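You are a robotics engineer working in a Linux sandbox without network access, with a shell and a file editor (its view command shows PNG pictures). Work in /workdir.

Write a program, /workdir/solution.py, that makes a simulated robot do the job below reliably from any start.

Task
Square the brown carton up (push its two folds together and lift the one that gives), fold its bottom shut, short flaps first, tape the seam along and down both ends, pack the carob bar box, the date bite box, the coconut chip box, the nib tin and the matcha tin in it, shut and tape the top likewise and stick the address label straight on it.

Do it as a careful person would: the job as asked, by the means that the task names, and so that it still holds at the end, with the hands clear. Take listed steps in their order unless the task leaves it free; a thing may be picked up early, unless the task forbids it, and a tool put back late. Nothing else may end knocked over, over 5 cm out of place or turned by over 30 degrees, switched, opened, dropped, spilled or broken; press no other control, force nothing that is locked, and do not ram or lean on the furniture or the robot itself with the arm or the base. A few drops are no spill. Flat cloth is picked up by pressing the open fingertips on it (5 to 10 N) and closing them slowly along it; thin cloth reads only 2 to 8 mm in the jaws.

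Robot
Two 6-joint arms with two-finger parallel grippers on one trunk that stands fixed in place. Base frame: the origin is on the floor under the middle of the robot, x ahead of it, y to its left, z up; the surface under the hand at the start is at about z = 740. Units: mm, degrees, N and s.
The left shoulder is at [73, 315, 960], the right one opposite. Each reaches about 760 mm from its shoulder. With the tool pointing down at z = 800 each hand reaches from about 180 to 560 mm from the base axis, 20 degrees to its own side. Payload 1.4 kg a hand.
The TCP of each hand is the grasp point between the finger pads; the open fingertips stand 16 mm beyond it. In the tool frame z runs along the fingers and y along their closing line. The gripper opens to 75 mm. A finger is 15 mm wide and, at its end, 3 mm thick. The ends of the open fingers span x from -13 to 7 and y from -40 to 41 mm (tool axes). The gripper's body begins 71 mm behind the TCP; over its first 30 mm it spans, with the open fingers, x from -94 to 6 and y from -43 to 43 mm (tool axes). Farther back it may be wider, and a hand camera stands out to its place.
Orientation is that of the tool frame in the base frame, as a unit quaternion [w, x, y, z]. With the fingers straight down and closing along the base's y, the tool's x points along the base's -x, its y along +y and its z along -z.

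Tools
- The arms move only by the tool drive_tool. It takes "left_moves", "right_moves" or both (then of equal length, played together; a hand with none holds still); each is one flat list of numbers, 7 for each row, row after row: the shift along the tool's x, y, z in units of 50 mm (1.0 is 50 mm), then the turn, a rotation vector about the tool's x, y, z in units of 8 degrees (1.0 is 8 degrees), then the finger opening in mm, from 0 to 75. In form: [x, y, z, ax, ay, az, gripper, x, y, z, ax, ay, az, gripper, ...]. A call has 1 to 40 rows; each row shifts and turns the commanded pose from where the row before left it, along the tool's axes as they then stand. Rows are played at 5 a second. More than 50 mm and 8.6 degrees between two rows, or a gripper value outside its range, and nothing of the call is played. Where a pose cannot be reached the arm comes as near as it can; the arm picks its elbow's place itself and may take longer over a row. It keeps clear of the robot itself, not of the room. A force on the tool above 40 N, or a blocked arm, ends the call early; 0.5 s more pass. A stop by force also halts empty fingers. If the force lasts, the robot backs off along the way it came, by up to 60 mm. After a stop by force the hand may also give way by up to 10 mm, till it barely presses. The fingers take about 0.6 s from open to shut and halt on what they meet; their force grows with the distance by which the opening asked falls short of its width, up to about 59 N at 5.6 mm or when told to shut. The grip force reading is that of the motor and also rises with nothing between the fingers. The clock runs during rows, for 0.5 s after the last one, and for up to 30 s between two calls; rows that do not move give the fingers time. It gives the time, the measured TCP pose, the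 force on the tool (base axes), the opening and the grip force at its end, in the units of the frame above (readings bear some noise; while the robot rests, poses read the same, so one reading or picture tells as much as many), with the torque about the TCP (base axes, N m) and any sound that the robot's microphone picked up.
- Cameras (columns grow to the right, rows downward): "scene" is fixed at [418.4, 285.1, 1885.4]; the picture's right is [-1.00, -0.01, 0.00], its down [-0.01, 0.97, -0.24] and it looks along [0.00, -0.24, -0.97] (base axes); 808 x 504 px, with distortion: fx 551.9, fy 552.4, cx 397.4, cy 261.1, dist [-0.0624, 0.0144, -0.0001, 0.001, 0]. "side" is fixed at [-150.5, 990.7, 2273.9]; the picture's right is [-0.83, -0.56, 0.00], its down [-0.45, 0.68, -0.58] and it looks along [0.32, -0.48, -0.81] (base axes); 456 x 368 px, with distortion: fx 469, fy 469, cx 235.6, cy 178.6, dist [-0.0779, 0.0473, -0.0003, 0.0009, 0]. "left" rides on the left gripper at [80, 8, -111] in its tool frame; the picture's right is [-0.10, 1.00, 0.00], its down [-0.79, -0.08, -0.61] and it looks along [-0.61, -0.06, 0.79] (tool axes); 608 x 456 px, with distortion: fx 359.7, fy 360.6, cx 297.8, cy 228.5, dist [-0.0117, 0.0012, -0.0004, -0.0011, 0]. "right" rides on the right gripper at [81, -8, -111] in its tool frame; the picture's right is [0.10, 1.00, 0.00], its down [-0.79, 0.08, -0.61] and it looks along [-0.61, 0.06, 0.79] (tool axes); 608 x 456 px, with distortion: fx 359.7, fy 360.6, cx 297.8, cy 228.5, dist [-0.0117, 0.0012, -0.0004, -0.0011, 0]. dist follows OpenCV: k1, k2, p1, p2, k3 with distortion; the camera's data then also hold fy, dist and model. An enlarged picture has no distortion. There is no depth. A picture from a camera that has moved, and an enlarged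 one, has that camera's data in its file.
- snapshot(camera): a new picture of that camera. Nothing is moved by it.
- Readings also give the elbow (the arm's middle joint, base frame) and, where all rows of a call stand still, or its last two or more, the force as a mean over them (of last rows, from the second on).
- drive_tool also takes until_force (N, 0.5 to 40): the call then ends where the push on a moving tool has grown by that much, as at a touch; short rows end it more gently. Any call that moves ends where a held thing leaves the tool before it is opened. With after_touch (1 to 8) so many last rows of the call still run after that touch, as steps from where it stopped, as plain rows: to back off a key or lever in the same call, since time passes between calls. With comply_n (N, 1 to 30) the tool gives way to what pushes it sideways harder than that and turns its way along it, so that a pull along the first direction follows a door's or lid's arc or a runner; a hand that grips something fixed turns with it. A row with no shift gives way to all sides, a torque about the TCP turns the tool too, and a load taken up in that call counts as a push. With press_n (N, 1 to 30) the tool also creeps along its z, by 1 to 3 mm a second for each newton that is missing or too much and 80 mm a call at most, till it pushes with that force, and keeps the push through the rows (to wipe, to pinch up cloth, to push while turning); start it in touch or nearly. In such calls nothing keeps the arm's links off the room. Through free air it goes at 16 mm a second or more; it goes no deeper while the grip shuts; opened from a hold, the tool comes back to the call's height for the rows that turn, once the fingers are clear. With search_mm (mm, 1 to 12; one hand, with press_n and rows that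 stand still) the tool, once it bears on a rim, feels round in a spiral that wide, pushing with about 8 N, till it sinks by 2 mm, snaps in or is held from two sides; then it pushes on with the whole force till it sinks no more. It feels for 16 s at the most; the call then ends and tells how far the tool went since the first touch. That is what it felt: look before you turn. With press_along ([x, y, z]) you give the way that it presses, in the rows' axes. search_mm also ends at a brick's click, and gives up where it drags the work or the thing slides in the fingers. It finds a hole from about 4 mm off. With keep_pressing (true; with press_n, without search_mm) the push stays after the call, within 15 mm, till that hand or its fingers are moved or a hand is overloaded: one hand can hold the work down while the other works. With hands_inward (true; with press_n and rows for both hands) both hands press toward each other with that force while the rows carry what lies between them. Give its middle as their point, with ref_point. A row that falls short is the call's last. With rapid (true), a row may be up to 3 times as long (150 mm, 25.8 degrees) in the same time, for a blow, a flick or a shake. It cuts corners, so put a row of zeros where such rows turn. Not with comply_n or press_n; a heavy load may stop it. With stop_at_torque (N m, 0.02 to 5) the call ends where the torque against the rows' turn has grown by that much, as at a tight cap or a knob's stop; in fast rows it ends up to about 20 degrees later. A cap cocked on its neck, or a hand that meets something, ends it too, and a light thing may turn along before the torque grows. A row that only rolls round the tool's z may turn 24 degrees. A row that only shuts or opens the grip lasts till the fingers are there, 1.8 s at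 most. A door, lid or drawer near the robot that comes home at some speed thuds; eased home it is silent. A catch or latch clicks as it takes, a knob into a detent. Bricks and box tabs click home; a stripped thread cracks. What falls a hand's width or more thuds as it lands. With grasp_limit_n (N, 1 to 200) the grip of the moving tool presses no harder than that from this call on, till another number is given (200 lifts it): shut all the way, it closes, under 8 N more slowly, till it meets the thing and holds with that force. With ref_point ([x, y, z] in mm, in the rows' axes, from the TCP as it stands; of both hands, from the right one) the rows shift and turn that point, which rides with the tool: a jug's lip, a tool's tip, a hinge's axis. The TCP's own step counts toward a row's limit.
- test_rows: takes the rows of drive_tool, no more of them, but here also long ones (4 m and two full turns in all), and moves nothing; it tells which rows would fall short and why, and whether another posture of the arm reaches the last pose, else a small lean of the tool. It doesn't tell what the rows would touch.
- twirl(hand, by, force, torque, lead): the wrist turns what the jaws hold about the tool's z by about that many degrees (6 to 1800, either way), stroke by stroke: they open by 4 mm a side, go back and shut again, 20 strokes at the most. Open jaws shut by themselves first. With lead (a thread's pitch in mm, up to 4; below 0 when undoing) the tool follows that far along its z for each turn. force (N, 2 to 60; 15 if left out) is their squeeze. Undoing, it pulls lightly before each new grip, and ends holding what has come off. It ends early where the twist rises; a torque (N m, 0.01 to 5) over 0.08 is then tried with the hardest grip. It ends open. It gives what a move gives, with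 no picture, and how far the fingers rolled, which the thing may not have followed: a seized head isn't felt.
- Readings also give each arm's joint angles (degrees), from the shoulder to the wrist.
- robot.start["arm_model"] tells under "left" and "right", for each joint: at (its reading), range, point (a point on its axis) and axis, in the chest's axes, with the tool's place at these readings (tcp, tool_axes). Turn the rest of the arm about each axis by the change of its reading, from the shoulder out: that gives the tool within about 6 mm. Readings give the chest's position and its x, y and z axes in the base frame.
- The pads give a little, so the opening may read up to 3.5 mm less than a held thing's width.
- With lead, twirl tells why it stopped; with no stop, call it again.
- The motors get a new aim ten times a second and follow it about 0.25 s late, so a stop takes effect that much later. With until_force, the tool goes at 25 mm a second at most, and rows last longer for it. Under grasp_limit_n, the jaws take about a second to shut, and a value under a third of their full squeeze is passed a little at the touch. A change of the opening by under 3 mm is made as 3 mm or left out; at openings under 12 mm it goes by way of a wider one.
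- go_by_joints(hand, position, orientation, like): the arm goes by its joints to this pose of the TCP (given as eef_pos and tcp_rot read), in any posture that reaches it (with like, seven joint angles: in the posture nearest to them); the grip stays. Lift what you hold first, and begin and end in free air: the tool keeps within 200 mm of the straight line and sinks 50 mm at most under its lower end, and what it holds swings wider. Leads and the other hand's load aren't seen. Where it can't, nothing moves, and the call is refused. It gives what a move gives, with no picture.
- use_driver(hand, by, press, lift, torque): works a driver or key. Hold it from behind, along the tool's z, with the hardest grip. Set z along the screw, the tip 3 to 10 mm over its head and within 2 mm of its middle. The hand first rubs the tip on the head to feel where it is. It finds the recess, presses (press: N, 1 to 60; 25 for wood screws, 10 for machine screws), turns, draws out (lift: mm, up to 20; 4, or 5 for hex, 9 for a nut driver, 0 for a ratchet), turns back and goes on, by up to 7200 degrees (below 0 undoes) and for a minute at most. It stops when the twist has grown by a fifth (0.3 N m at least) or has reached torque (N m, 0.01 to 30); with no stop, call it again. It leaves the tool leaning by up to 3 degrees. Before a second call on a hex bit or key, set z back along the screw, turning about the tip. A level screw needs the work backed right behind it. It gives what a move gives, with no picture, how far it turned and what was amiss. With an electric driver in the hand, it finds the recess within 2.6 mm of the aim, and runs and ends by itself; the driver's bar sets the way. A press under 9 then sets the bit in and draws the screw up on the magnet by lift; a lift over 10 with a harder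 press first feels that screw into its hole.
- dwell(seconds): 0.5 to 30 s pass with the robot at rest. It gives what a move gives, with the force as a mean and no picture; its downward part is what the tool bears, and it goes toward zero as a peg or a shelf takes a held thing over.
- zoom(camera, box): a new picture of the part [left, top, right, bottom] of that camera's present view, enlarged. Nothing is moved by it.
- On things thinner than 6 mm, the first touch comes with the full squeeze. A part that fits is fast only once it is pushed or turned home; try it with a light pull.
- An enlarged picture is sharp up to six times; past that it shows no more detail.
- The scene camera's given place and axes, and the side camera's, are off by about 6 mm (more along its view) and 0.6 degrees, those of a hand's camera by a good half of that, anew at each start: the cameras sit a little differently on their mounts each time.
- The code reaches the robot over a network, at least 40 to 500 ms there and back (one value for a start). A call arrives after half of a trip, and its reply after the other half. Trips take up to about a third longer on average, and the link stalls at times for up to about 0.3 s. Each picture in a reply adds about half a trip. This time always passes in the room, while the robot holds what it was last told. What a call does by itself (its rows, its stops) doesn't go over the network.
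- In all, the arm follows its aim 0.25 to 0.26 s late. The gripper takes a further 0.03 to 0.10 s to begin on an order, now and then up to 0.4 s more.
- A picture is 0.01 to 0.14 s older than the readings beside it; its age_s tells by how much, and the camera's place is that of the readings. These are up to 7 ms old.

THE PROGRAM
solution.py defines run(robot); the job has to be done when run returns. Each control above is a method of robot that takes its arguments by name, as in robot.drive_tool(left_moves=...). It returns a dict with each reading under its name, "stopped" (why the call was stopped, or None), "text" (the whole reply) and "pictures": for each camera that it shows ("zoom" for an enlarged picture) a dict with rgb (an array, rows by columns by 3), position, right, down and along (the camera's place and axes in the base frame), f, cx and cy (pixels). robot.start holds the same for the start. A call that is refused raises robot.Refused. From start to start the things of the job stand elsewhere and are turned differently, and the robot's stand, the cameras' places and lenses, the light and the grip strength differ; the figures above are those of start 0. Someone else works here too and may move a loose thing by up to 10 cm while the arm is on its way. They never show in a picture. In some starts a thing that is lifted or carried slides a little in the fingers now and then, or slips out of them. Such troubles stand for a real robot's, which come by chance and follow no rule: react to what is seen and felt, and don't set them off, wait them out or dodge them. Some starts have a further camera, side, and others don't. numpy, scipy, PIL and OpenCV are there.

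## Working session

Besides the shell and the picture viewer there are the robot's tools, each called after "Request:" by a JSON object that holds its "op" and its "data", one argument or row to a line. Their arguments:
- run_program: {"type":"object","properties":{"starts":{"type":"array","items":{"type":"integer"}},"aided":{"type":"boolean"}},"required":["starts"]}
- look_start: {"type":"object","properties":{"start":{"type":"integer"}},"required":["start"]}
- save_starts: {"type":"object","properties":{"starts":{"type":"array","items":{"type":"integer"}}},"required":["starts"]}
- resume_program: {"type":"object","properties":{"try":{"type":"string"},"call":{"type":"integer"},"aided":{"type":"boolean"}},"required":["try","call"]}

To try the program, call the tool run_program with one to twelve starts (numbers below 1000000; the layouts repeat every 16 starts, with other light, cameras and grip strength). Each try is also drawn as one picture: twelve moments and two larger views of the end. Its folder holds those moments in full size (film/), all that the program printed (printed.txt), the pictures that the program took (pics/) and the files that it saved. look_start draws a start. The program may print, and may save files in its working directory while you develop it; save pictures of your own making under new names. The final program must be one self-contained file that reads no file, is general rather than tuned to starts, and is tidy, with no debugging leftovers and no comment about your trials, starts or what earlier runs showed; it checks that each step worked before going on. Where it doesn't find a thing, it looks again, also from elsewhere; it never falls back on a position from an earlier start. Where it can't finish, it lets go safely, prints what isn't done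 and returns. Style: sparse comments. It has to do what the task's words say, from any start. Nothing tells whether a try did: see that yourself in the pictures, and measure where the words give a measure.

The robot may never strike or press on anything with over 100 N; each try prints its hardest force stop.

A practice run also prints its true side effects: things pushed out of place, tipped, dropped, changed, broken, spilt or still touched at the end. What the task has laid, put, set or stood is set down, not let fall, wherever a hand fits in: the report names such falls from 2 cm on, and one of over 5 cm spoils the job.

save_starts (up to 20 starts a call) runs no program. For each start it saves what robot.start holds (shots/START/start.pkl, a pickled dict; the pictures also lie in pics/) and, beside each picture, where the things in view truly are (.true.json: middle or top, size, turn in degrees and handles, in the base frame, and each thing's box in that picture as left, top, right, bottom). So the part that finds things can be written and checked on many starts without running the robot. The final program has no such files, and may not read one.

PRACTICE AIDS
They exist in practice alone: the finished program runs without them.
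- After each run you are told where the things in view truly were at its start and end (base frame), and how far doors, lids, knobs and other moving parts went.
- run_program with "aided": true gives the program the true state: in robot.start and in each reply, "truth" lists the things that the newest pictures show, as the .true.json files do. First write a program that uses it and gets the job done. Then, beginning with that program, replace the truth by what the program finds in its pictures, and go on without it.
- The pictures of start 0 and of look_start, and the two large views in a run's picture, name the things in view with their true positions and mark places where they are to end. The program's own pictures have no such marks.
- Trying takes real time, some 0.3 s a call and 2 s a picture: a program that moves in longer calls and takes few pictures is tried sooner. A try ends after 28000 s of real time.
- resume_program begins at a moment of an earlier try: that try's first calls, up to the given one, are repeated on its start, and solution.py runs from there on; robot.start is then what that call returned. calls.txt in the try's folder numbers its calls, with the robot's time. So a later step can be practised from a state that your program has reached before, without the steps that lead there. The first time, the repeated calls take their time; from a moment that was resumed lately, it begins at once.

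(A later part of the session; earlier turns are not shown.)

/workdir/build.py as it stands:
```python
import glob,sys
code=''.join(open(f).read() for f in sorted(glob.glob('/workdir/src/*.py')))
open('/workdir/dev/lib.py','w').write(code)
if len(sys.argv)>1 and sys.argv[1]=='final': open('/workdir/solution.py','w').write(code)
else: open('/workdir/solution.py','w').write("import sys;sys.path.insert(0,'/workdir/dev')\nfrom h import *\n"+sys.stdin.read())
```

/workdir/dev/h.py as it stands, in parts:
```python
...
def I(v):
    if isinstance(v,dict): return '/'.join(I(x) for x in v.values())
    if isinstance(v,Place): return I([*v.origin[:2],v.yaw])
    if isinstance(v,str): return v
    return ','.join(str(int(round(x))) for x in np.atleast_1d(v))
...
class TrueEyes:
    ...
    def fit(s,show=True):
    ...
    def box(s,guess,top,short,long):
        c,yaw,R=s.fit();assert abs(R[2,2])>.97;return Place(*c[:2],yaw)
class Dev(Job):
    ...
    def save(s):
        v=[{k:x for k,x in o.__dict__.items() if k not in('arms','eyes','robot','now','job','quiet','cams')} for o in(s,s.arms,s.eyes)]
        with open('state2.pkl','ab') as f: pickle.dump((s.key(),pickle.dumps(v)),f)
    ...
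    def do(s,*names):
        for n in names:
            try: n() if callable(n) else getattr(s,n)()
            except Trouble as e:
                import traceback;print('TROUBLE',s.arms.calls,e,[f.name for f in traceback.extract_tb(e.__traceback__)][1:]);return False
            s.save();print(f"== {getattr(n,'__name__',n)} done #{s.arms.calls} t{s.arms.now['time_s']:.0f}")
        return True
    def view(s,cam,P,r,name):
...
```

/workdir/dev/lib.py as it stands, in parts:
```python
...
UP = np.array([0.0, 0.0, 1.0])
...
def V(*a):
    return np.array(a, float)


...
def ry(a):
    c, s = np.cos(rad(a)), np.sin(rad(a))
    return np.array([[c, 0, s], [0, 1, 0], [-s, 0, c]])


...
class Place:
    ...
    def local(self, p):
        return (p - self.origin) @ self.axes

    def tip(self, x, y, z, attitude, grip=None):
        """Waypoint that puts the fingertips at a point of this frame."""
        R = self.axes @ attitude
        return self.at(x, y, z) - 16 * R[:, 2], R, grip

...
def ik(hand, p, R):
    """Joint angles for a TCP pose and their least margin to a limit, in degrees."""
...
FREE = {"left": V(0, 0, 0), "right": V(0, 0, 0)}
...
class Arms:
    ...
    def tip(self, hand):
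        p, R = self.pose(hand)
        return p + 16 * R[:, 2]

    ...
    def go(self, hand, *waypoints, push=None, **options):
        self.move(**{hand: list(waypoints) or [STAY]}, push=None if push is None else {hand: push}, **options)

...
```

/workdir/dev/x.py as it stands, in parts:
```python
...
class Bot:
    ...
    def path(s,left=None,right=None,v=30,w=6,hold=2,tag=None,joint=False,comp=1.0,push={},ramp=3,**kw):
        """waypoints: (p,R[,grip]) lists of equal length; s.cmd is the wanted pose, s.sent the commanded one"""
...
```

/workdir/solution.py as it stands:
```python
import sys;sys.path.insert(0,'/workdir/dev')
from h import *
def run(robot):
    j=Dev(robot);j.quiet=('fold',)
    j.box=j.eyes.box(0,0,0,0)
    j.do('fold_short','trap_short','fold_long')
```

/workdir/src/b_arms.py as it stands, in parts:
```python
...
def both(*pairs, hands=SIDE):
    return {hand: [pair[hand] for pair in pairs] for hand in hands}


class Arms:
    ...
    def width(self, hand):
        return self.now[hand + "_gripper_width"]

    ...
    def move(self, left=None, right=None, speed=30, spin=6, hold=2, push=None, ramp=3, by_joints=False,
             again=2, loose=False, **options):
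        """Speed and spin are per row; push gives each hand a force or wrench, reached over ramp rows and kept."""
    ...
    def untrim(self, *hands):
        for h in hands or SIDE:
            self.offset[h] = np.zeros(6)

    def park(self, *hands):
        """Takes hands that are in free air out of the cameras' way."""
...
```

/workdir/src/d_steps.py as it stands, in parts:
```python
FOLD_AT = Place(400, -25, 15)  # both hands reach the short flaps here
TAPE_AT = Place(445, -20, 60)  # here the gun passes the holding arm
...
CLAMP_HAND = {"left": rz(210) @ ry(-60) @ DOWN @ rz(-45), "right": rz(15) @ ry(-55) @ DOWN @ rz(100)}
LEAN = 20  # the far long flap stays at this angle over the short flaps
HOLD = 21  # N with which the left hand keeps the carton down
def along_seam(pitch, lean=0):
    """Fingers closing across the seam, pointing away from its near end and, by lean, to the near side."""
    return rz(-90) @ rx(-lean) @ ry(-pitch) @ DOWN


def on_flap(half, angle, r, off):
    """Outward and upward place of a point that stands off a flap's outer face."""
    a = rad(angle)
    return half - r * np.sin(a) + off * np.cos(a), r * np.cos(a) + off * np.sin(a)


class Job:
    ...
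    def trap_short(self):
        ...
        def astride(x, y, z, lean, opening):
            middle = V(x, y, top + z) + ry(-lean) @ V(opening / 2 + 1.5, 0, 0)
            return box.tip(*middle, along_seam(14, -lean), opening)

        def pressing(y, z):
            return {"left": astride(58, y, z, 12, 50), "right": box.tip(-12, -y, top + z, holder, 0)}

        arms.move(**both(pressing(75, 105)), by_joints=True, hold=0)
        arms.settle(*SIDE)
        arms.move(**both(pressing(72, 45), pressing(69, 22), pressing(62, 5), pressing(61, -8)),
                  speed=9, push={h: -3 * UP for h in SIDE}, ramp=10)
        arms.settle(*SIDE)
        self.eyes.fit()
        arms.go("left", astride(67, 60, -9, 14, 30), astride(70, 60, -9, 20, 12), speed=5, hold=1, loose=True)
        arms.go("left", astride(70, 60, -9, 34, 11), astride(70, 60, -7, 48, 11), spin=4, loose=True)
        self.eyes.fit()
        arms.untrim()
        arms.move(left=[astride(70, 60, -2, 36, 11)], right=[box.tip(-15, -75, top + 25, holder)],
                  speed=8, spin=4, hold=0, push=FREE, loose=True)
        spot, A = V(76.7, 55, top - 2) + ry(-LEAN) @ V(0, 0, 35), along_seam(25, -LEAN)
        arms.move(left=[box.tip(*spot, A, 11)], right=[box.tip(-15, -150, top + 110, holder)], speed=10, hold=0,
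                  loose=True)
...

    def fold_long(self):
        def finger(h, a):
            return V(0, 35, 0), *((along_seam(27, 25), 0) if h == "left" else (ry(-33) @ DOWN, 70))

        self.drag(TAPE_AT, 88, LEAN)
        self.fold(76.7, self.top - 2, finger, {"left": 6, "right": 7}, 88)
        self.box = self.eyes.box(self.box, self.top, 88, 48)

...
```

Request:
{"op": "resume_program", "data": {
  "try": "078_start9",
  "call": 236,
  "aided": true
}}

```text
start 9: the program crashed; ended at 478 s after 65 calls; force stops 0; side effects: parcel back is still touched; parcel back top is still touched; parcel right top is still touched; picture: runs/081_start9/film.png
truly, at the start (base frame, mm): brown carton middle [396.0, -24.0, 742.0], turned -99.0 degrees; carob bar box middle [319.0, 270.0, 764.0], turned -92.0 degrees; brown carton inside top [352.0, -18.0, 818.0], turned -99.0 degrees; date bite box middle [399.0, 267.0, 766.0], turned -92.0 degrees; coconut chip box middle [474.0, 265.0, 766.0], turned -92.0 degrees; nib tin middle [547.0, 308.0, 767.0], turned -92.0 degrees; matcha tin middle [544.0, 218.0, 767.0], turned -92.0 degrees; address label middle [749.0, -386.0, 815.0], turned -64.0 degrees; brown carton front bottom flap middle [308.0, -11.0, 742.0], turned to 0.0 degrees (shut 90.0, open 0.0); brown carton left bottom flap middle [317.0, 23.0, 748.0], turned to 0.0 degrees (shut 90.0, open 0.0); brown carton back bottom flap middle [285.0, -159.0, 751.0], turned to 0.0 degrees (shut 90.0, open 0.0); brown carton left wall middle [401.0, 10.0, 748.0], turned to 2.0 degrees (shut 90.0, open 0.0); brown carton back wall middle [373.0, -172.0, 751.0], turned to 178.0 degrees (shut 90.0, open 0.0); brown carton front top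 flap middle [484.0, -38.0, 742.0], turned to 0.0 degrees (shut 90.0, open 0.0); brown carton left top flap middle [485.0, -3.0, 748.0], turned to 0.0 degrees (shut 90.0, open 0.0); brown carton back top flap middle [461.0, -186.0, 751.0], turned to 0.0 degrees (shut 90.0, open 0.0)
truly, at the end (base frame, mm): brown carton middle [364.0, 174.0, 936.0], turned -178.0 degrees; carob bar box middle [320.0, 270.0, 764.0], turned -92.0 degrees; brown carton inside top [347.0, 245.0, 885.0], turned -178.0 degrees; date bite box middle [400.0, 269.0, 766.0], turned -92.0 degrees; coconut chip box middle [474.0, 265.0, 766.0], turned -92.0 degrees; nib tin middle [547.0, 308.0, 767.0], turned -92.0 degrees; matcha tin middle [545.0, 218.0, 767.0], turned -92.0 degrees; address label middle [749.0, -386.0, 815.0], turned -64.0 degrees; brown carton back top flap middle [373.0, 333.0, 1005.0], turned to 6.9 degrees (shut 90.0, open 0.0); brown carton right top flap middle [298.0, 254.0, 994.0], turned to 88.2 degrees (shut 90.0, open 0.0); brown carton back wall middle [349.0, 326.0, 920.0], turned to 91.6 degrees (shut 90.0, open 0.0); brown carton right wall middle [249.0, 246.0, 958.0], turned to 88.4 degrees (shut 90.0, open 0.0); brown carton right bottom flap middle [274.0, 242.0, 903.0], turned to 89.8 degrees (shut 90.0, open 0.0); brown carton back bottom flap middle [339.0, 282.0, 876.0], turned to 90.1 degrees (shut 90.0, open 0.0); brown carton left top flap middle [452.0, 261.0, 972.0], turned to 56.6 degrees (shut 90.0, open 0.0); brown carton front top flap middle [387.0, 185.0, 1021.0], turned to -0.4 degrees (shut 90.0, open 0.0)
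truly, parts that move: brown carton front bottom flap turns from 90 (shut) to 0 (open) degrees: 0 at the start, 0 to 90.2 on the way, 90.1 at the end; brown carton left bottom flap turns from 90 (shut) to 0 (open) degrees: 0 at the start, 0 to 89.9 on the way, 89.9 at the end; brown carton back bottom flap turns from 90 (shut) to 0 (open) degrees: 0 at the start, 0 to 90.2 on the way, 90.1 at the end; brown carton left wall turns from 90 (shut) to 0 (open) degrees: 2 at the start, 2 to 89.6 on the way, 89.6 at the end; brown carton back wall turns from 90 (shut) to 0 (open) degrees: 178 at the start, 90.3 to 178 on the way, 91.6 at the end; brown carton front top flap turns from 90 (shut) to 0 (open) degrees: 0 at the start, -0.4 to 1.2 on the way, -0.4 at the end; brown carton left top flap turns from 90 (shut) to 0 (open) degrees: 0 at the start, 0 to 101.3 on the way, 56.6 at the end; brown carton back top flap turns from 90 (shut) to 0 (open) degrees: 0 at the start, -0.5 to 41.5 on the way, 6.9 at the end
resumed at 233 err 3.6
#235 box 403,-26,791 19 top 1,0,100 ft1 lt1 rt1 lw90 rw90
#257 box 403,-28,791 19 top 1,0,100 ft1 lt51 rt55 lw90 rw90
== fold_short done #257 t412
#263 box 403,-27,792 19 top 0,0,100 fb90 lb90 bt-0 ft-0 lt97 rt101 lw90 rw90
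  STOP 265 stopped in row 2 (left hand): the held thing left the tool; the commanded pose is now the measured one
#269 box 407,-26,793 18 top 0,0,100 lb90 rb90 bt42 ft-0 lt96 rt95 lw90 rw90
  STOP 271 stopped in row 8 (left hand): the held thing left the tool; the commanded pose is now the measured one
#279 box 398,-42,812 17 top -16,5,99 bb90 fb90 rb90 bt10 ft-0 lt73 rt86 rw90
#287 box 370,245,949 92 top -3,12,99 bb90 rb90 bt8 ft-0 lt67 rt85 rw90
== trap_short done #287 t456
#298 box 357,250,928 93 top 26,13,96 bb90 rb90 bt7 ft-0 lt57 rt88 rw88
Traceback (most recent call last):
  File "solution.py", line 6, in run
    j.do('fold_short','trap_short','fold_long')
    ~~~~^^^^^^^^^^^^^^^^^^^^^^^^^^^^^^^^^^^^^^^
  File "/workdir/dev/h.py", line 88, in do
    try: n() if callable(n) else getattr(s,n)()
                                 ~~~~~~~~~~~~^^
  File "/workdir/dev/lib.py", line 599, in fold_long
    self.drag(TAPE_AT, 88, LEAN)
    ~~~~~~~~~^^^^^^^^^^^^^^^^^^^
  File "/workdir/dev/lib.py", line 511, in drag
    self.box = self.eyes.box(goal, self.top, short, lean)
               ~~~~~~~~~~~~~^^^^^^^^^^^^^^^^^^^^^^^^^^^^^
  File "/workdir/dev/h.py", line 63, in box
    c,yaw,R=s.fit();assert abs(R[2,2])>.97;return Place(*c[:2],yaw)
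                           ^^^^^^^^^^^^^^^
AssertionError
```

View /workdir/runs/081_start9/film.png

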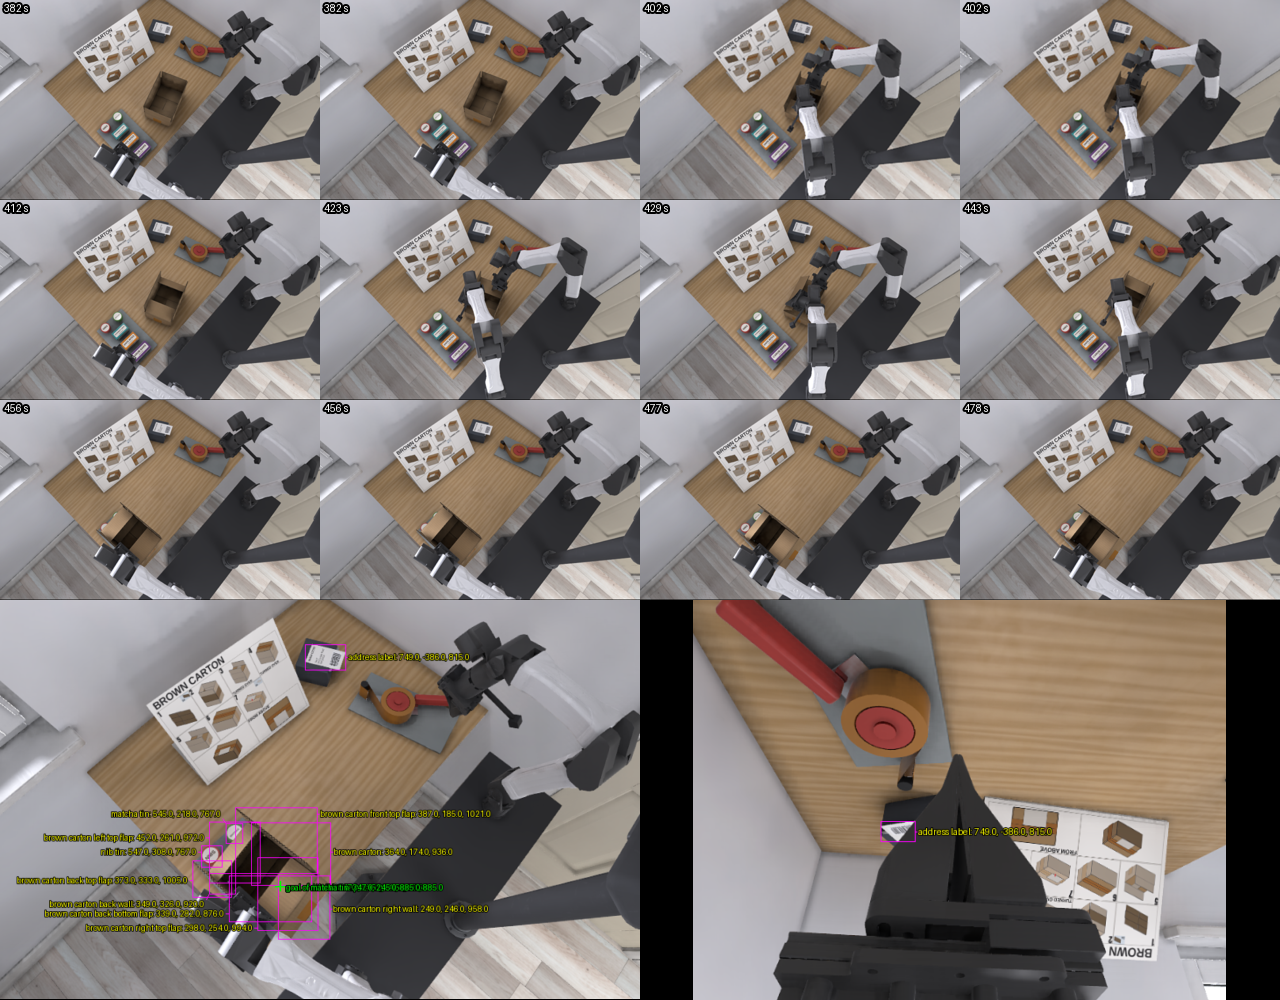

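```bash
cd /workdir; ls runs/081_start9/pics | head -50; cat mont.py
```

```text
279_side.json
279_side.png
280_scene.json
280_scene.png
281_side.json
281_side.png
303_scene.json
303_scene.png
304_side.json
304_side.png
309_scene.json
309_scene.png
310_side.json
310_side.png
315_scene.json
315_scene.png
316_side.json
316_side.png
325_scene.json
325_scene.png
326_side.json
326_side.png
333_scene.json
333_scene.png
334_side.json
334_side.png
344_scene.json
344_scene.png
345_side.json
345_side.png
import sys,glob,os
from PIL import Image,ImageDraw
# mont.py cols width names...   (names relative to the newest run unless they hold a slash)
run=os.environ.get('RUN') or sorted(glob.glob('/workdir/runs/*'))[-1]
cols,w=int(sys.argv[1]),int(sys.argv[2]);fs=[]
for n in sys.argv[3:]:
    fs+=sorted(glob.glob(n if '/' in n else f'{run}/{n}.png'))
ims=[Image.open(f).convert('RGB') for f in fs]
ims=[i.resize((w,round(i.height*w/i.width)),Image.LANCZOS) for i in ims]
h=max(i.height for i in ims);rows=-(-len(ims)//cols)
W=Image.new('RGB',(cols*w,rows*h))
for k,(i,f) in enumerate(zip(ims,fs)):
    W.paste(i,((k%cols)*w,(k//cols)*h));ImageDraw.Draw(W).text(((k%cols)*w+3,(k//cols)*h+2),os.path.basename(f)[:-4],fill=(255,255,0),stroke_width=1,stroke_fill=(0,0,0))
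W.save('/workdir/pics/m.png');print(run,W.size)
```

```bash
cd /workdir; python - <<'E'
from PIL import Image
ims=[]
for n in('309_scene','315_scene','325_scene'):
    ims.append(Image.open(f'runs/081_start9/pics/{n}.png').crop((330,150,530,350)).resize((400,400),Image.LANCZOS))
for n in('310_side','316_side','326_side'):
    ims.append(Image.open(f'runs/081_start9/pics/{n}.png').crop((170,110,310,250)).resize((400,400),Image.LANCZOS))
W=Image.new('RGB',(1200,800))
for k,i in enumerate(ims):W.paste(i,(k%3*400,k//3*400))
W.save('pics/m.png')
E
```

```text
(no output)
```

View /workdir/pics/m.png

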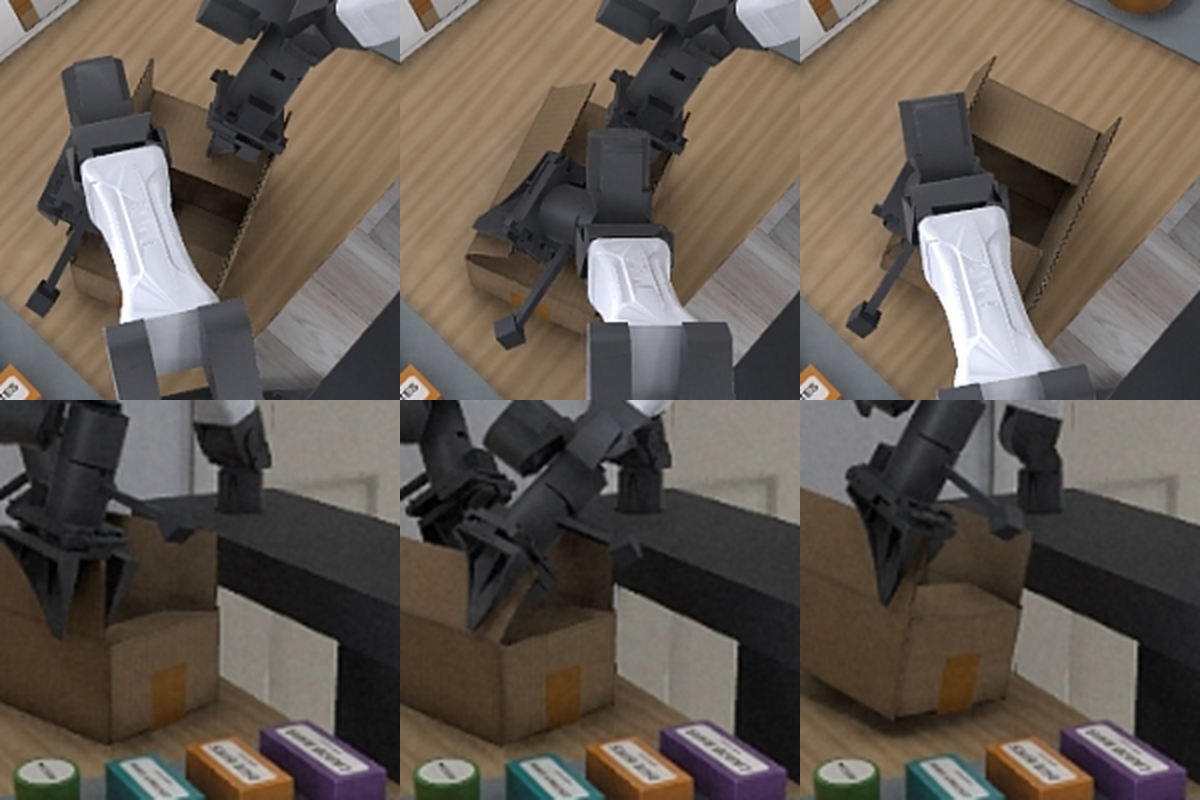

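```bash
cd /workdir; python - <<'E'
s=open('src/d_steps.py').read()
a=s.index('        self.eyes.fit()\n        arms.go("left", astride(67'); b=s.index('    def fold_long')
new='''        arms.go("left", astride(67, 60, -9, 14, 30), astride(69, 60, -9, 20, 13), speed=5, hold=1, loose=True)
        arms.go("left", astride(69, 60, -9, 34, 12), astride(69, 60, -7, 47, 12), spin=4, loose=True)
        self.eyes.fit()
        arms.go("left", creasing(44, 20, 45, 15), creasing(44, 42, 42, 20), speed=6, hold=0, loose=True,
                push=box.axes @ V(-2, 0, -3))
        self.eyes.fit()
        arms.go("left", creasing(52, 48, 32, 36), creasing(64, 48, 24, 44), creasing(76, 48, 22, 44), speed=5, spin=3,
                loose=True, push=box.axes @ V(-1, 0, -9), ramp=8)
        self.eyes.fit()
        arms.untrim()
        leave = [{"left": creasing(angle, r, 20, 44), "right": box.tip(-15, y, top + z, holder)}
                 for angle, r, y, z in ((45, 52, -65, 5), (26, 76, -80, 40), (15, 130, -140, 110))]
        arms.move(**both(*leave), speed=12, hold=0, push=FREE)
        arms.park()
        self.box = self.eyes.box(box, top, 88, LEAN)

'''
s=s[:a]+new+s[b:]
s=s.replace('''        def pressing(y, z):
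''','''        def creasing(angle, r, lean, opening):
            x, z = on_flap(76.7, angle, r, 3.5)
            inner = V(x, 60, z - 2) - ry(-lean) @ V(opening + 3, 0, 0)
            return astride(*inner, lean, opening)

        def pressing(y, z):
''')
s=s.replace('LEAN = 20 ','LEAN = 24 ')
open('src/d_steps.py','w').write(s)
E
python build.py <<'E'
def run(robot):
    j=Dev(robot);j.quiet=('fold',)
    j.box=j.eyes.box(0,0,0,0)
    j.do('trap_short','fold_long')
E
python -c "
from solution import *
for lean in (0,20,24,30):
  for P in (FOLD_AT,TAPE_AT):
    A=along_seam(35,-lean);spot=V(76.7,40,104)+ry(-lean)@V(0,0,45)
    print(lean,ik('left',*P.tip(*spot,A)[:2]))
"; grep -n snapshot runs/081*/calls.txt | tail -14|head -5
```

```text
0 (array([ 27.4,  31.3,  85.1,  38.3,  65. , -41.9]), np.float64(49.66671576870033))
0 (array([ 31.2,  18.8, 104.8,  21.4,  90.7,   1. ]), np.float64(66.60489211517884))
20 (array([ 35. ,  18.9, 108.6,  13.6,  81.2, -43.2]), np.float64(66.37260211633331))
20 (array([ 42.2,  22. , 103.3,  21.6, 113.3,  -1.2]), np.float64(64.7458956338652))
24 (array([ 36.7,  17.4, 112.7,   8.7,  84.6, -43.9]), np.float64(62.33839162358451))
24 (array([ 44.2,  23.2, 102.8,  21.6, 117.6,  -1.7]), np.float64(60.385748448031194))
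30 (array([ 39.3,  15.8, 118.3,   1.1,  89.8, -45.3]), np.float64(56.650111848926585))
30 (array([ 47. ,  25.4, 102. ,  21.5, 124. ,  -2.4]), np.float64(53.98467379010668))
237:237 381.8 s snapshot
238:238 381.9 s snapshot
259:259 412.4 s snapshot
260:260 412.5 s snapshot
265:265 422.9 s snapshot
```

Request:
{"op": "resume_program", "data": {
  "try": "081_start9",
  "call": 260,
  "aided": true
}}

```text
start 9: the program crashed; ended at 442 s after 22 calls; force stops 0; side effects: parcel back top is still touched; parcel right top is still touched; picture: runs/082_start9/film.png
truly, at the start (base frame, mm): brown carton middle [396.0, -24.0, 742.0], turned -99.0 degrees; carob bar box middle [319.0, 270.0, 764.0], turned -92.0 degrees; brown carton inside top [352.0, -18.0, 818.0], turned -99.0 degrees; date bite box middle [399.0, 267.0, 766.0], turned -92.0 degrees; coconut chip box middle [474.0, 265.0, 766.0], turned -92.0 degrees; nib tin middle [547.0, 308.0, 767.0], turned -92.0 degrees; matcha tin middle [544.0, 218.0, 767.0], turned -92.0 degrees; address label middle [749.0, -386.0, 815.0], turned -64.0 degrees; brown carton front bottom flap middle [308.0, -11.0, 742.0], turned to 0.0 degrees (shut 90.0, open 0.0); brown carton left bottom flap middle [317.0, 23.0, 748.0], turned to 0.0 degrees (shut 90.0, open 0.0); brown carton back bottom flap middle [285.0, -159.0, 751.0], turned to 0.0 degrees (shut 90.0, open 0.0); brown carton left wall middle [401.0, 10.0, 748.0], turned to 2.0 degrees (shut 90.0, open 0.0); brown carton back wall middle [373.0, -172.0, 751.0], turned to 178.0 degrees (shut 90.0, open 0.0); brown carton front top flap middle [484.0, -38.0, 742.0], turned to 0.0 degrees (shut 90.0, open 0.0); brown carton left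 top flap middle [485.0, -3.0, 748.0], turned to 0.0 degrees (shut 90.0, open 0.0); brown carton back top flap middle [461.0, -186.0, 751.0], turned to 0.0 degrees (shut 90.0, open 0.0)
truly, at the end (base frame, mm): brown carton middle [363.0, 175.0, 923.0], turned -177.0 degrees; carob bar box middle [319.0, 270.0, 764.0], turned -92.0 degrees; brown carton inside top [342.0, 246.0, 873.0], turned -177.0 degrees; date bite box middle [399.0, 267.0, 766.0], turned -92.0 degrees; coconut chip box middle [474.0, 265.0, 766.0], turned -92.0 degrees; nib tin middle [547.0, 308.0, 767.0], turned -92.0 degrees; matcha tin middle [544.0, 218.0, 767.0], turned -92.0 degrees; address label middle [749.0, -386.0, 815.0], turned -64.0 degrees; brown carton back top flap middle [377.0, 334.0, 991.0], turned to 7.6 degrees (shut 90.0, open 0.0); brown carton right top flap middle [302.0, 255.0, 992.0], turned to 76.2 degrees (shut 90.0, open 0.0); brown carton back wall middle [349.0, 328.0, 907.0], turned to 90.4 degrees (shut 90.0, open 0.0); brown carton right wall middle [250.0, 246.0, 951.0], turned to 89.6 degrees (shut 90.0, open 0.0); brown carton right bottom flap middle [271.0, 242.0, 895.0], turned to 89.8 degrees (shut 90.0, open 0.0); brown carton back bottom flap middle [336.0, 283.0, 864.0], turned to 90.1 degrees (shut 90.0, open 0.0); brown carton left top flap middle [448.0, 263.0, 949.0], turned to 67.3 degrees (shut 90.0, open 0.0); brown carton front top flap middle [390.0, 187.0, 1007.0], turned to 0.4 degrees (shut 90.0, open 0.0)
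truly, parts that move: brown carton front bottom flap turns from 90 (shut) to 0 (open) degrees: 0 at the start, 0 to 0 on the way, 0 at the end; brown carton left bottom flap turns from 90 (shut) to 0 (open) degrees: 0 at the start, 0 to 89.9 on the way, 89.9 at the end; brown carton back bottom flap turns from 90 (shut) to 0 (open) degrees: 0 at the start, 0 to 90.2 on the way, 90.1 at the end; brown carton left wall turns from 90 (shut) to 0 (open) degrees: 2 at the start, 2 to 89.6 on the way, 89.6 at the end; brown carton back wall turns from 90 (shut) to 0 (open) degrees: 178 at the start, 90.4 to 178 on the way, 90.4 at the end; brown carton front top flap turns from 90 (shut) to 0 (open) degrees: 0 at the start, 0 to 1.2 on the way, 0.4 at the end; brown carton left top flap turns from 90 (shut) to 0 (open) degrees: 0 at the start, 0 to 101.3 on the way, 67.3 at the end; brown carton back top flap turns from 90 (shut) to 0 (open) degrees: 0 at the start, -0.5 to 40 on the way, 7.6 at the end
resumed at 257 err 1.4
#259 box 403,-28,791 19 top 1,0,100 ft1 lt51 rt55 lw90 rw90
#267 box 406,-28,793 18 top 0,0,100 lb90 rb90 bt40 ft0 lt98 rt95 lw90 rw90
#270 box 367,-52,792 21 top 0,0,100 bb90 lb90 bt26 lt98 rt90 lw90 rw90
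#273 box 358,-65,792 27 top 0,0,100 bb90 lb90 bt17 lt98 rt94 lw90 rw90
#279 box 356,251,915 93 top 31,13,94 bb90 rb90 bt8 ft0 lt67 rt76 rw90
Traceback (most recent call last):
  File "solution.py", line 6, in run
    j.do('trap_short','fold_long')
    ~~~~^^^^^^^^^^^^^^^^^^^^^^^^^^
  File "/workdir/dev/h.py", line 88, in do
    try: n() if callable(n) else getattr(s,n)()
                                 ~~~~~~~~~~~~^^
  File "/workdir/dev/lib.py", line 597, in trap_short
    self.box = self.eyes.box(box, top, 88, LEAN)
               ~~~~~~~~~~~~~^^^^^^^^^^^^^^^^^^^^
  File "/workdir/dev/h.py", line 63, in box
    c,yaw,R=s.fit();assert abs(R[2,2])>.97;return Place(*c[:2],yaw)
                           ^^^^^^^^^^^^^^^
AssertionError
```

```bash
cd /workdir; sed -n 261,282p runs/082*/calls.txt | tr '\n' ';'; python build.py <<'E'
def run(robot):
    j=Dev(robot);a=j.arms
    print(j.box.local(a.tip('left'))-106*UP,a.width('left'),j.box.local(a.aim['left'][0]+16*a.aim['left'][1][:,2])-106*UP,a.now['left_wrist_force'])
    j.view('left',None,0,'a');j.view('side',a.tip('left'),70,'b')
E
```

```text
261 412.6 s snapshot;262 412.7 s snapshot;263 417.3 s drive_tool;264 418.3 s drive_tool;265 422.3 s drive_tool;266 423.3 s drive_tool;267 424.7 s drive_tool;268 427.2 s drive_tool;269 427.3 s snapshot;270 427.4 s snapshot;271 429.6 s drive_tool;272 429.7 s snapshot;273 429.8 s snapshot;274 432.6 s drive_tool;275 432.7 s snapshot;276 432.8 s snapshot;277 436.4 s drive_tool;278 440.2 s drive_tool;279 441.0 s go_by_joints;280 441.8 s go_by_joints;281 441.8 s snapshot;282 441.9 s snapshot;
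```

Request:
{"op": "resume_program", "data": {
  "try": "082_start9",
  "call": 271,
  "aided": true
}}

```text
start 9: the program ran to its end; ended at 430 s after 3 calls; force stops 0; side effects: parcel left top is still touched; parcel back top is still touched; parcel right top is still touched; picture: runs/083_start9/film.png
truly, at the start (base frame, mm): brown carton middle [396.0, -24.0, 742.0], turned -99.0 degrees; carob bar box middle [319.0, 270.0, 764.0], turned -92.0 degrees; brown carton inside top [352.0, -18.0, 818.0], turned -99.0 degrees; date bite box middle [399.0, 267.0, 766.0], turned -92.0 degrees; coconut chip box middle [474.0, 265.0, 766.0], turned -92.0 degrees; nib tin middle [547.0, 308.0, 767.0], turned -92.0 degrees; matcha tin middle [544.0, 218.0, 767.0], turned -92.0 degrees; address label middle [749.0, -386.0, 815.0], turned -64.0 degrees; brown carton front bottom flap middle [308.0, -11.0, 742.0], turned to 0.0 degrees (shut 90.0, open 0.0); brown carton left bottom flap middle [317.0, 23.0, 748.0], turned to 0.0 degrees (shut 90.0, open 0.0); brown carton back bottom flap middle [285.0, -159.0, 751.0], turned to 0.0 degrees (shut 90.0, open 0.0); brown carton left wall middle [401.0, 10.0, 748.0], turned to 2.0 degrees (shut 90.0, open 0.0); brown carton back wall middle [373.0, -172.0, 751.0], turned to 178.0 degrees (shut 90.0, open 0.0); brown carton front top flap middle [484.0, -38.0, 742.0], turned to 0.0 degrees (shut 90.0, open 0.0); brown carton left top flap middle [485.0, -3.0, 748.0], turned to 0.0 degrees (shut 90.0, open 0.0); brown carton back top flap middle [461.0, -186.0, 751.0], turned to 0.0 degrees (shut 90.0, open 0.0)
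truly, at the end (base frame, mm): brown carton middle [295.0, -80.0, 792.0], turned 111.0 degrees; carob bar box middle [319.0, 270.0, 764.0], turned -92.0 degrees; date bite box middle [399.0, 267.0, 766.0], turned -92.0 degrees; coconut chip box middle [474.0, 265.0, 766.0], turned -92.0 degrees; nib tin middle [547.0, 308.0, 767.0], turned -92.0 degrees; matcha tin middle [544.0, 218.0, 767.0], turned -92.0 degrees; address label middle [749.0, -386.0, 815.0], turned -64.0 degrees; brown carton left top flap middle [393.0, -122.0, 834.0], turned to 98.3 degrees (shut 90.0, open 0.0); brown carton back top flap middle [424.0, -30.0, 878.0], turned to 24.5 degrees (shut 90.0, open 0.0); brown carton right top flap middle [341.0, 17.0, 841.0], turned to 87.4 degrees (shut 90.0, open 0.0); brown carton left wall middle [406.0, -157.0, 792.0], turned to 89.6 degrees (shut 90.0, open 0.0); brown carton back wall middle [439.0, -25.0, 792.0], turned to 90.4 degrees (shut 90.0, open 0.0); brown carton right wall middle [327.0, 53.0, 792.0], turned to 89.6 degrees (shut 90.0, open 0.0); brown carton left bottom flap middle [393.0, -121.0, 746.0], turned to 89.9 degrees (shut 90.0, open 0.0); brown carton front top flap middle [295.0, -80.0, 881.0], turned to 0.4 degrees (shut 90.0, open 0.0); snack board middle [429.0, 266.0, 744.0], turned -92.0 degrees
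truly, parts that move: brown carton front bottom flap turns from 90 (shut) to 0 (open) degrees: 0 at the start, 0 to 0 on the way, 0 at the end; brown carton left bottom flap turns from 90 (shut) to 0 (open) degrees: 0 at the start, 0 to 89.9 on the way, 89.9 at the end; brown carton back bottom flap turns from 90 (shut) to 0 (open) degrees: 0 at the start, 0 to 90.2 on the way, 90.2 at the end; brown carton left wall turns from 90 (shut) to 0 (open) degrees: 2 at the start, 2 to 89.6 on the way, 89.6 at the end; brown carton back wall turns from 90 (shut) to 0 (open) degrees: 178 at the start, 90.4 to 178 on the way, 90.4 at the end; brown carton front top flap turns from 90 (shut) to 0 (open) degrees: 0 at the start, 0 to 1.2 on the way, 0.4 at the end; brown carton left top flap turns from 90 (shut) to 0 (open) degrees: 0 at the start, 0 to 99.9 on the way, 98.3 at the end; brown carton back top flap turns from 90 (shut) to 0 (open) degrees: 0 at the start, -0.5 to 40 on the way, 24.5 at the end
resumed at 270 err 1.1
[34.8 58.6  5.9] 20.0 [41.5 60.  22.9] [2.2, 0.4, -4.2]
```

```bash
cd /workdir; python mont.py 2 600 a b
```

```text
/workdir/runs/083_start9 (1200, 491)
```

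View /workdir/pics/m.png

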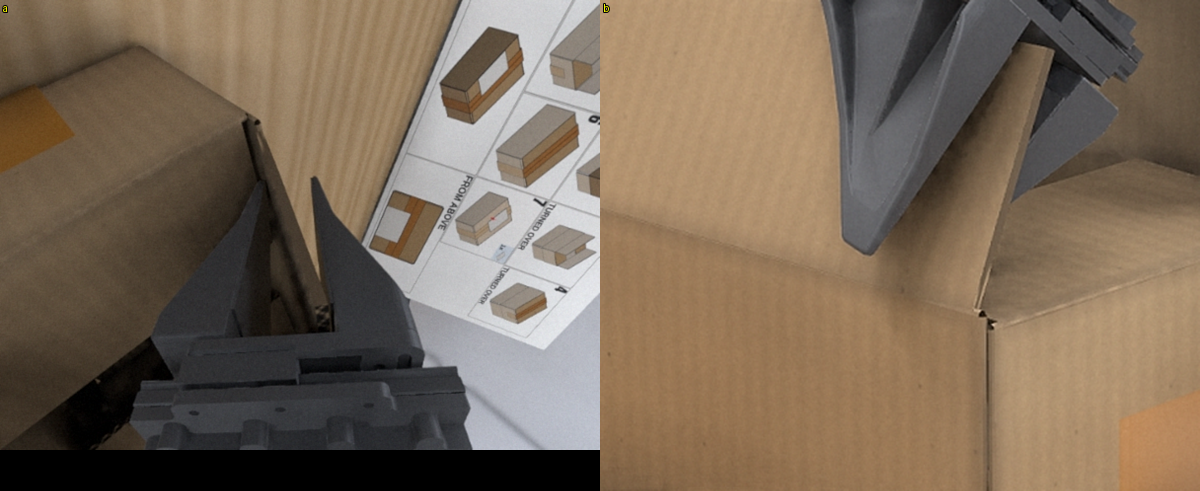

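```bash
cd /workdir; cat dev/s4.py; grep -n "def " dev/st.py dev/core.py | cut -c1-110 | head -70
```

```text
import sys;sys.path.insert(0,'/workdir/dev')
from st import *
from scipy.optimize import minimize
def fine(g=0):
    w=g/2;P=[chain(V(-44,0,-166),V(-44,0,-120),3,33),chain(V(-20,0,-125),V(65,0,-113),6,7),[[80,0,-111,21]]]
    for s in(1,-1):
        P+=[chain(V(-86,s*35,-80),V(-2,s*35,-80),6,9),chain(V(-86,s*35,-95),V(-2,s*35,-95),4,9),
            chain(V(4,s*(w+2),-5),V(2,s*(w+23),-66),5,3,5),chain(V(-20,s*(w+2),-5),V(-42,s*(w+10),-42),3,3,4),chain(V(-42,s*(w+10),-42),V(-88,s*(w+23),-68),3,4)]
    return np.vstack(P)
def short_case(h,c,yaw,z,a,x,A):
    s=SIDE[h];C=rz(yaw);o=V(*c,740+z);r=np.interp(a,[0,45,80,156],[55,62,52,50]);y,zz=flap_point(111.7,s,a,r,6)
    p,R=tip(V(x,y,zz),A);B=placed(fine(),p,R)
    g=min(box_gap(B,V(k*76.7,0,-10),np.eye(3),V(2,111,90)) for k in(1,-1))
    yy,z2=flap_point(111.7,s,a,37.7,0);F=rx(s*a)
    g2=min(box_gap(B,V(0,yy,z2),F,V(75,1.7,37.7)),box_gap(B,V(0,s*111.7,-50),np.eye(3),V(75,2,50)))
    g3=np.min(s*B[:,1]-B[:,3])
    return ik(h,o+C@p,C@R)[1],g,g2,g3
if __name__=='__main__':
  for h in ('right',):
    for z in(173,100):
      for a in(0,45,90,125,156):
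        res=[]
        for roll in range(0,360,45):
            def f(v):
                A=ry(-v[0])@rx(v[1])@DOWN@rz(v[2]);m=np.min([short_case(h,c,y,z,a,v[3],A) for c,y in(((455,-10),63),((445,-30),57))],0)
                return -min(m[0]/2,m[1]+5,m[2]*2,m[3],12)+.02*abs(v[3])+.01*abs(v[0])
            r=minimize(f,[15,10,roll,10],method='Nelder-Mead',options=dict(maxfev=250,initial_simplex=V(15,10,roll,10)+np.vstack([np.zeros(4),15*np.eye(4)])));res.append((r.fun,*r.x))
        res.sort();print(h,z,a,*[I(r) for r in res[:4]],sep=' | ')
dev/st.py:2:def seq(*L): return {h:[x[h] for x in L] for h in L[0]}
dev/st.py:3:def inward(C,F,down=0): return {h:C@V(0,-s*F,-down) for h,s in SIDE.items()}
dev/st.py:5:def ready(b):
dev/st.py:7:def tip_of(b,h): p,R=b.pose(h);return p+R@V(0,0,16)
dev/st.py:8:def fold_tips(o,C,gap,z,lean=10):
dev/st.py:10:def seat(b,o,C,lean=10):
dev/st.py:14:def square(b,o,yaw,o2):
dev/st.py:24:    def pose(t):
dev/st.py:28:    def stop(t):
dev/st.py:32:    def swing(t0,t1,H,hold=0):
dev/st.py:58:def clamp(c,C,p,gap,lam=50):
dev/st.py:60:def carry(b,c,C,p0,c2,C2,p1,clear,F=10):
dev/st.py:70:def seam_yaw(K): return deg(np.arctan2(-K[0,1],K[1,1]))
dev/st.py:72:def gun_axes(psi,g):
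dev/st.py:74:def gun_pose(P,psi,g,grasp):
dev/st.py:76:def gun_grasp(d,x=-38,flip=180): return V(x,-17.5,0),ry(d-90)@DOWN@rz(flip)
dev/st.py:77:def gun_true(b,cam='right'):
dev/st.py:79:def at(o,yaw,grasp,dz=0,g=None):
dev/st.py:81:def turn_gun(b,o,y0,y1):
dev/st.py:90:def take_gun(b,o,y,G):
dev/st.py:96:def stand(b,c,yaw,c2,yaw2,look=False):
dev/st.py:111:def flap_point(half,s,a,r,off=6):
dev/st.py:114:def fold_short(b,c,C,z,top=138):
dev/st.py:116:    def W(a,out=0,up=0):
dev/st.py:125:def fold_long(b,c,C,z):
dev/st.py:127:    def W(a,out=0,up=0):
dev/st.py:135:def fold_short(b,c,C,z,top=138):
dev/st.py:137:    def W(a,out=0,up=0):
dev/st.py:146:def fold_flaps(b,c,C,z,look=False):
dev/st.py:148:    def W(a,out=0,up=0):
dev/st.py:153:    def show(n):
dev/st.py:159:    def two(x,zz,t):
dev/st.py:166:    def near(a,out=0,up=0):
dev/st.py:172:def fold_long(b,c,C,z,look=False):
dev/st.py:174:    def W(a,out=0,up=0):
dev/st.py:184:def hold_shut(b,c,C,z,y,F=16):
dev/st.py:188:def fold_long(b,c,C,z,look=False):
dev/st.py:191:    def W(h,a,out=0,up=0):
dev/st.py:209:def fold_long(b,c,C,z,look=False):
dev/st.py:213:    def W(h,a,out=0,up=0):
dev/st.py:232:def turn_gun(b,o,y0,o1,y1):
dev/st.py:240:def shut_pose(c,C,z,y,g=75,tilt=45): return tip(V(c[0],c[1],z)+C@V(0,y,0),C@rx(-tilt)@DOWN@rz(90
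dev/st.py:241:def hold_shut(b,c,C,z,y,F=16):
dev/st.py:245:def pose_error(b,h):
dev/st.py:247:def trim(b,h,n=None,gain=0.7,rot=True):
dev/st.py:252:def settle(b,h,n=None,k=3,tag=None):
dev/st.py:254:def tapes(b):
dev/st.py:257:def trim(b,h,n=None,gain=0.7):
dev/st.py:262:def untrim(b,h): b.mem.setdefault('trim',{k:np.zeros(6) for k in SIDE})[h]=np.zeros(6)
dev/st.py:263:def settle(b,h,n=None,k=3,tag=None):
dev/st.py:265:def gun_go(b,L,psi,G,F=V(0,0,0),**kw):
dev/st.py:268:def roller(b,G):
dev/st.py:270:def gun_runner(b,c,yaw,G,cam='side',spot=(80,890)):
dev/st.py:272:    def go(L,F,tag,name=None,**kw):
dev/st.py:277:def side_on(n,lam,phi,sign):
dev/st.py:279:def clamp_plan(path,half,lams=(45,55,65)):
dev/st.py:294:def clamp_at(A,c,yaw,gap,up=0): return {h:tip(c+rz(yaw)@V(0,s*(113.5+gap),up),rz(yaw)@A[h],0) fo
dev/st.py:295:def grab(b,A,c,yaw,F):
dev/st.py:301:def let_go(b,A,c,yaw):
dev/st.py:304:def move_box(b,c,yaw,c2,yaw2,F=14,lift=0):
dev/st.py:312:def box_gaps(Q,rad_,centre,half):
dev/st.py:315:def attitude(h,frames,n,solids,lam=30,floor=812,show=True):
dev/st.py:329:def trim(b,h,n=None,gain=0.7,arm=V(0,0,0)):
dev/st.py:334:def hold_shut(b,c,C,z,y,F=16):
dev/st.py:340:def tape(b,c,yaw,top,G,look=False):
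dev/st.py:342:    def go(L,F,tag=None,n=None,name=None,gain=.6,**kw):
dev/st.py:370:def tape(b,c,yaw,top,G,look=False,N=8,D=20):
dev/st.py:372:    def go(L,F,tag=None,n=None,name=None,gain=.5,back=0,**kw):
dev/core.py:13:def V(*a):
dev/core.py:17:def unit(v):
```

```bash
cd /workdir; grep -n -A4 "^def chain\|^def placed\|^def box_gap" dev/*.py | head -40; cat > dev/g.py <<'E'
import sys;sys.path.insert(0,'/workdir/dev')
from h import *
def chain(a,b,n,r0,r1=None): return np.c_[np.linspace(a,b,n),np.linspace(r0,r0 if r1 is None else r1,n)]
def fine(g=0):
    """spheres in the tool frame, origin at the fingertips"""
    w=g/2;P=[chain(V(-44,0,-182),V(-44,0,-136),3,33),chain(V(-20,0,-141),V(65,0,-129),6,7),[[80,0,-127,21]]]
    for s in(1,-1):
        P+=[chain(V(-86,s*35,-96),V(-2,s*35,-96),6,9),chain(V(-86,s*35,-111),V(-2,s*35,-111),4,9),
            chain(V(4,s*(w+4),-21),V(2,s*(w+23),-82),5,3,5),chain(V(-20,s*(w+2),-21),V(-42,s*(w+10),-58),3,3,4),chain(V(-42,s*(w+10),-58),V(-88,s*(w+23),-84),3,4)]
    return np.vstack(P)
def gap(B,c,F,half):
    d=np.abs((B[:,:3]-c)@F)-half;return np.min(np.linalg.norm(np.maximum(d,0),axis=1)+np.minimum(d.max(1),0)-B[:,3])
def placed(B,tip,R): return np.c_[B[:,:3]@R.T+tip,B[:,3]]
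E
python - <<'E'
import sys;sys.path.insert(0,'/workdir/dev')
from g import *
for pitch in (14,35,45,55,62):
  for y in (62,75):
    out=[]
    for lean in (12,48,58,66,72):
        A=along_seam(pitch,-lean);mid=V(70,y,-7)+ry(-lean)@V(7,0,0)
        B=placed(fine(11),mid,A)
        near=gap(B,V(-76.7,0,36),np.eye(3),V(2,110,38));lid=gap(B,V(0,0,-54),np.eye(3),V(78,113,50))
        m=min(ik('left',*FOLD_AT.tip(*mid+top*UP,A)[:2])[1] for top in(106,179))
        Bf=B[:10+0];F=ry(-lean);body=np.vstack([B[:20],B[31:41]])
        far=gap(body,V(76.7,0,-2)+F@V(0,0,37.7),F,V(2,110,38))
        out.append(I([near,lid,far,m]))
    print(pitch,y,' | '.join(out),I([ik('left',*TAPE_AT.tip(70,y,top,along_seam(pitch,-22))[:2])[1] for top in(106,179)]))
E
```

```text
dev/core.py:128:def chain(a, b, n, r0, r1=None):
dev/core.py-129-    return np.column_stack([np.linspace(a, b, n), np.linspace(r0, r0 if r1 is None else r1, n)])
dev/core.py-130-
dev/core.py-131-
dev/core.py:132:def placed(balls, p, R):
dev/core.py-133-    return np.column_stack([p + balls[:, :3] @ R.T, balls[:, 3]])
dev/core.py-134-
dev/core.py-135-
dev/core.py-136-def hand_balls(g=0):
--
dev/core.py:156:def box_gap(A, centre, axes, half):
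dev/core.py-157-    d = np.abs((A[:, :3] - centre) @ axes) - half
dev/core.py-158-    return np.min(np.linalg.norm(np.maximum(d, 0), axis=1) + np.minimum(d.max(1), 0) - A[:, 3])
dev/core.py-159-
dev/core.py-160-
--
dev/st.py:312:def box_gaps(Q,rad_,centre,half):
dev/st.py-313-    d=np.abs(Q-centre)-half
dev/st.py-314-    return np.min(np.linalg.norm(np.maximum(d,0),axis=-1)+np.minimum(d.max(-1),0)-rad_,axis=-1)
dev/st.py-315-def attitude(h,frames,n,solids,lam=30,floor=812,show=True):
dev/st.py-316-    """tool axes in a local frame for a fingertip at its origin that pushes along n, clear of solids (centre, half sizes)"""
14 62 88,12,26,33 | 11,5,28,56 | -18,2,29,48 | -34,0,30,42 | -27,-10,31,38 39,24
14 75 88,12,26,34 | 11,5,28,55 | -18,2,29,49 | -34,0,30,43 | -27,-10,31,36 41,26
35 62 88,8,24,59 | 12,2,24,40 | -14,0,24,35 | -24,-4,25,24 | -26,-11,25,13 61,61
35 75 88,8,25,59 | 13,2,27,37 | -6,0,28,32 | -12,-2,29,22 | -15,-8,29,11 57,62
45 62 88,5,18,59 | 13,0,23,34 | 3,-2,24,27 | -3,-4,25,14 | -5,-10,26,4 48,56
45 75 88,5,24,57 | 13,0,28,32 | 3,-2,29,26 | -3,-4,30,12 | -5,-6,31,2 45,53
55 62 88,2,19,52 | 17,-2,22,31 | 7,-3,23,18 | 2,-7,24,6 | -1,-10,25,-3 37,44
55 75 88,2,29,50 | 18,-2,32,29 | 8,-3,32,16 | 4,-6,33,4 | 2,-8,33,-5 34,41
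62 62 88,0,24,45 | 23,-4,26,24 | 14,-6,27,11 | 10,-8,27,1 | 8,-9,27,-6 30,36
62 75 89,0,34,44 | 28,-4,35,23 | 20,-5,36,10 | 16,-7,37,-1 | 14,-8,37,-8 27,33
```

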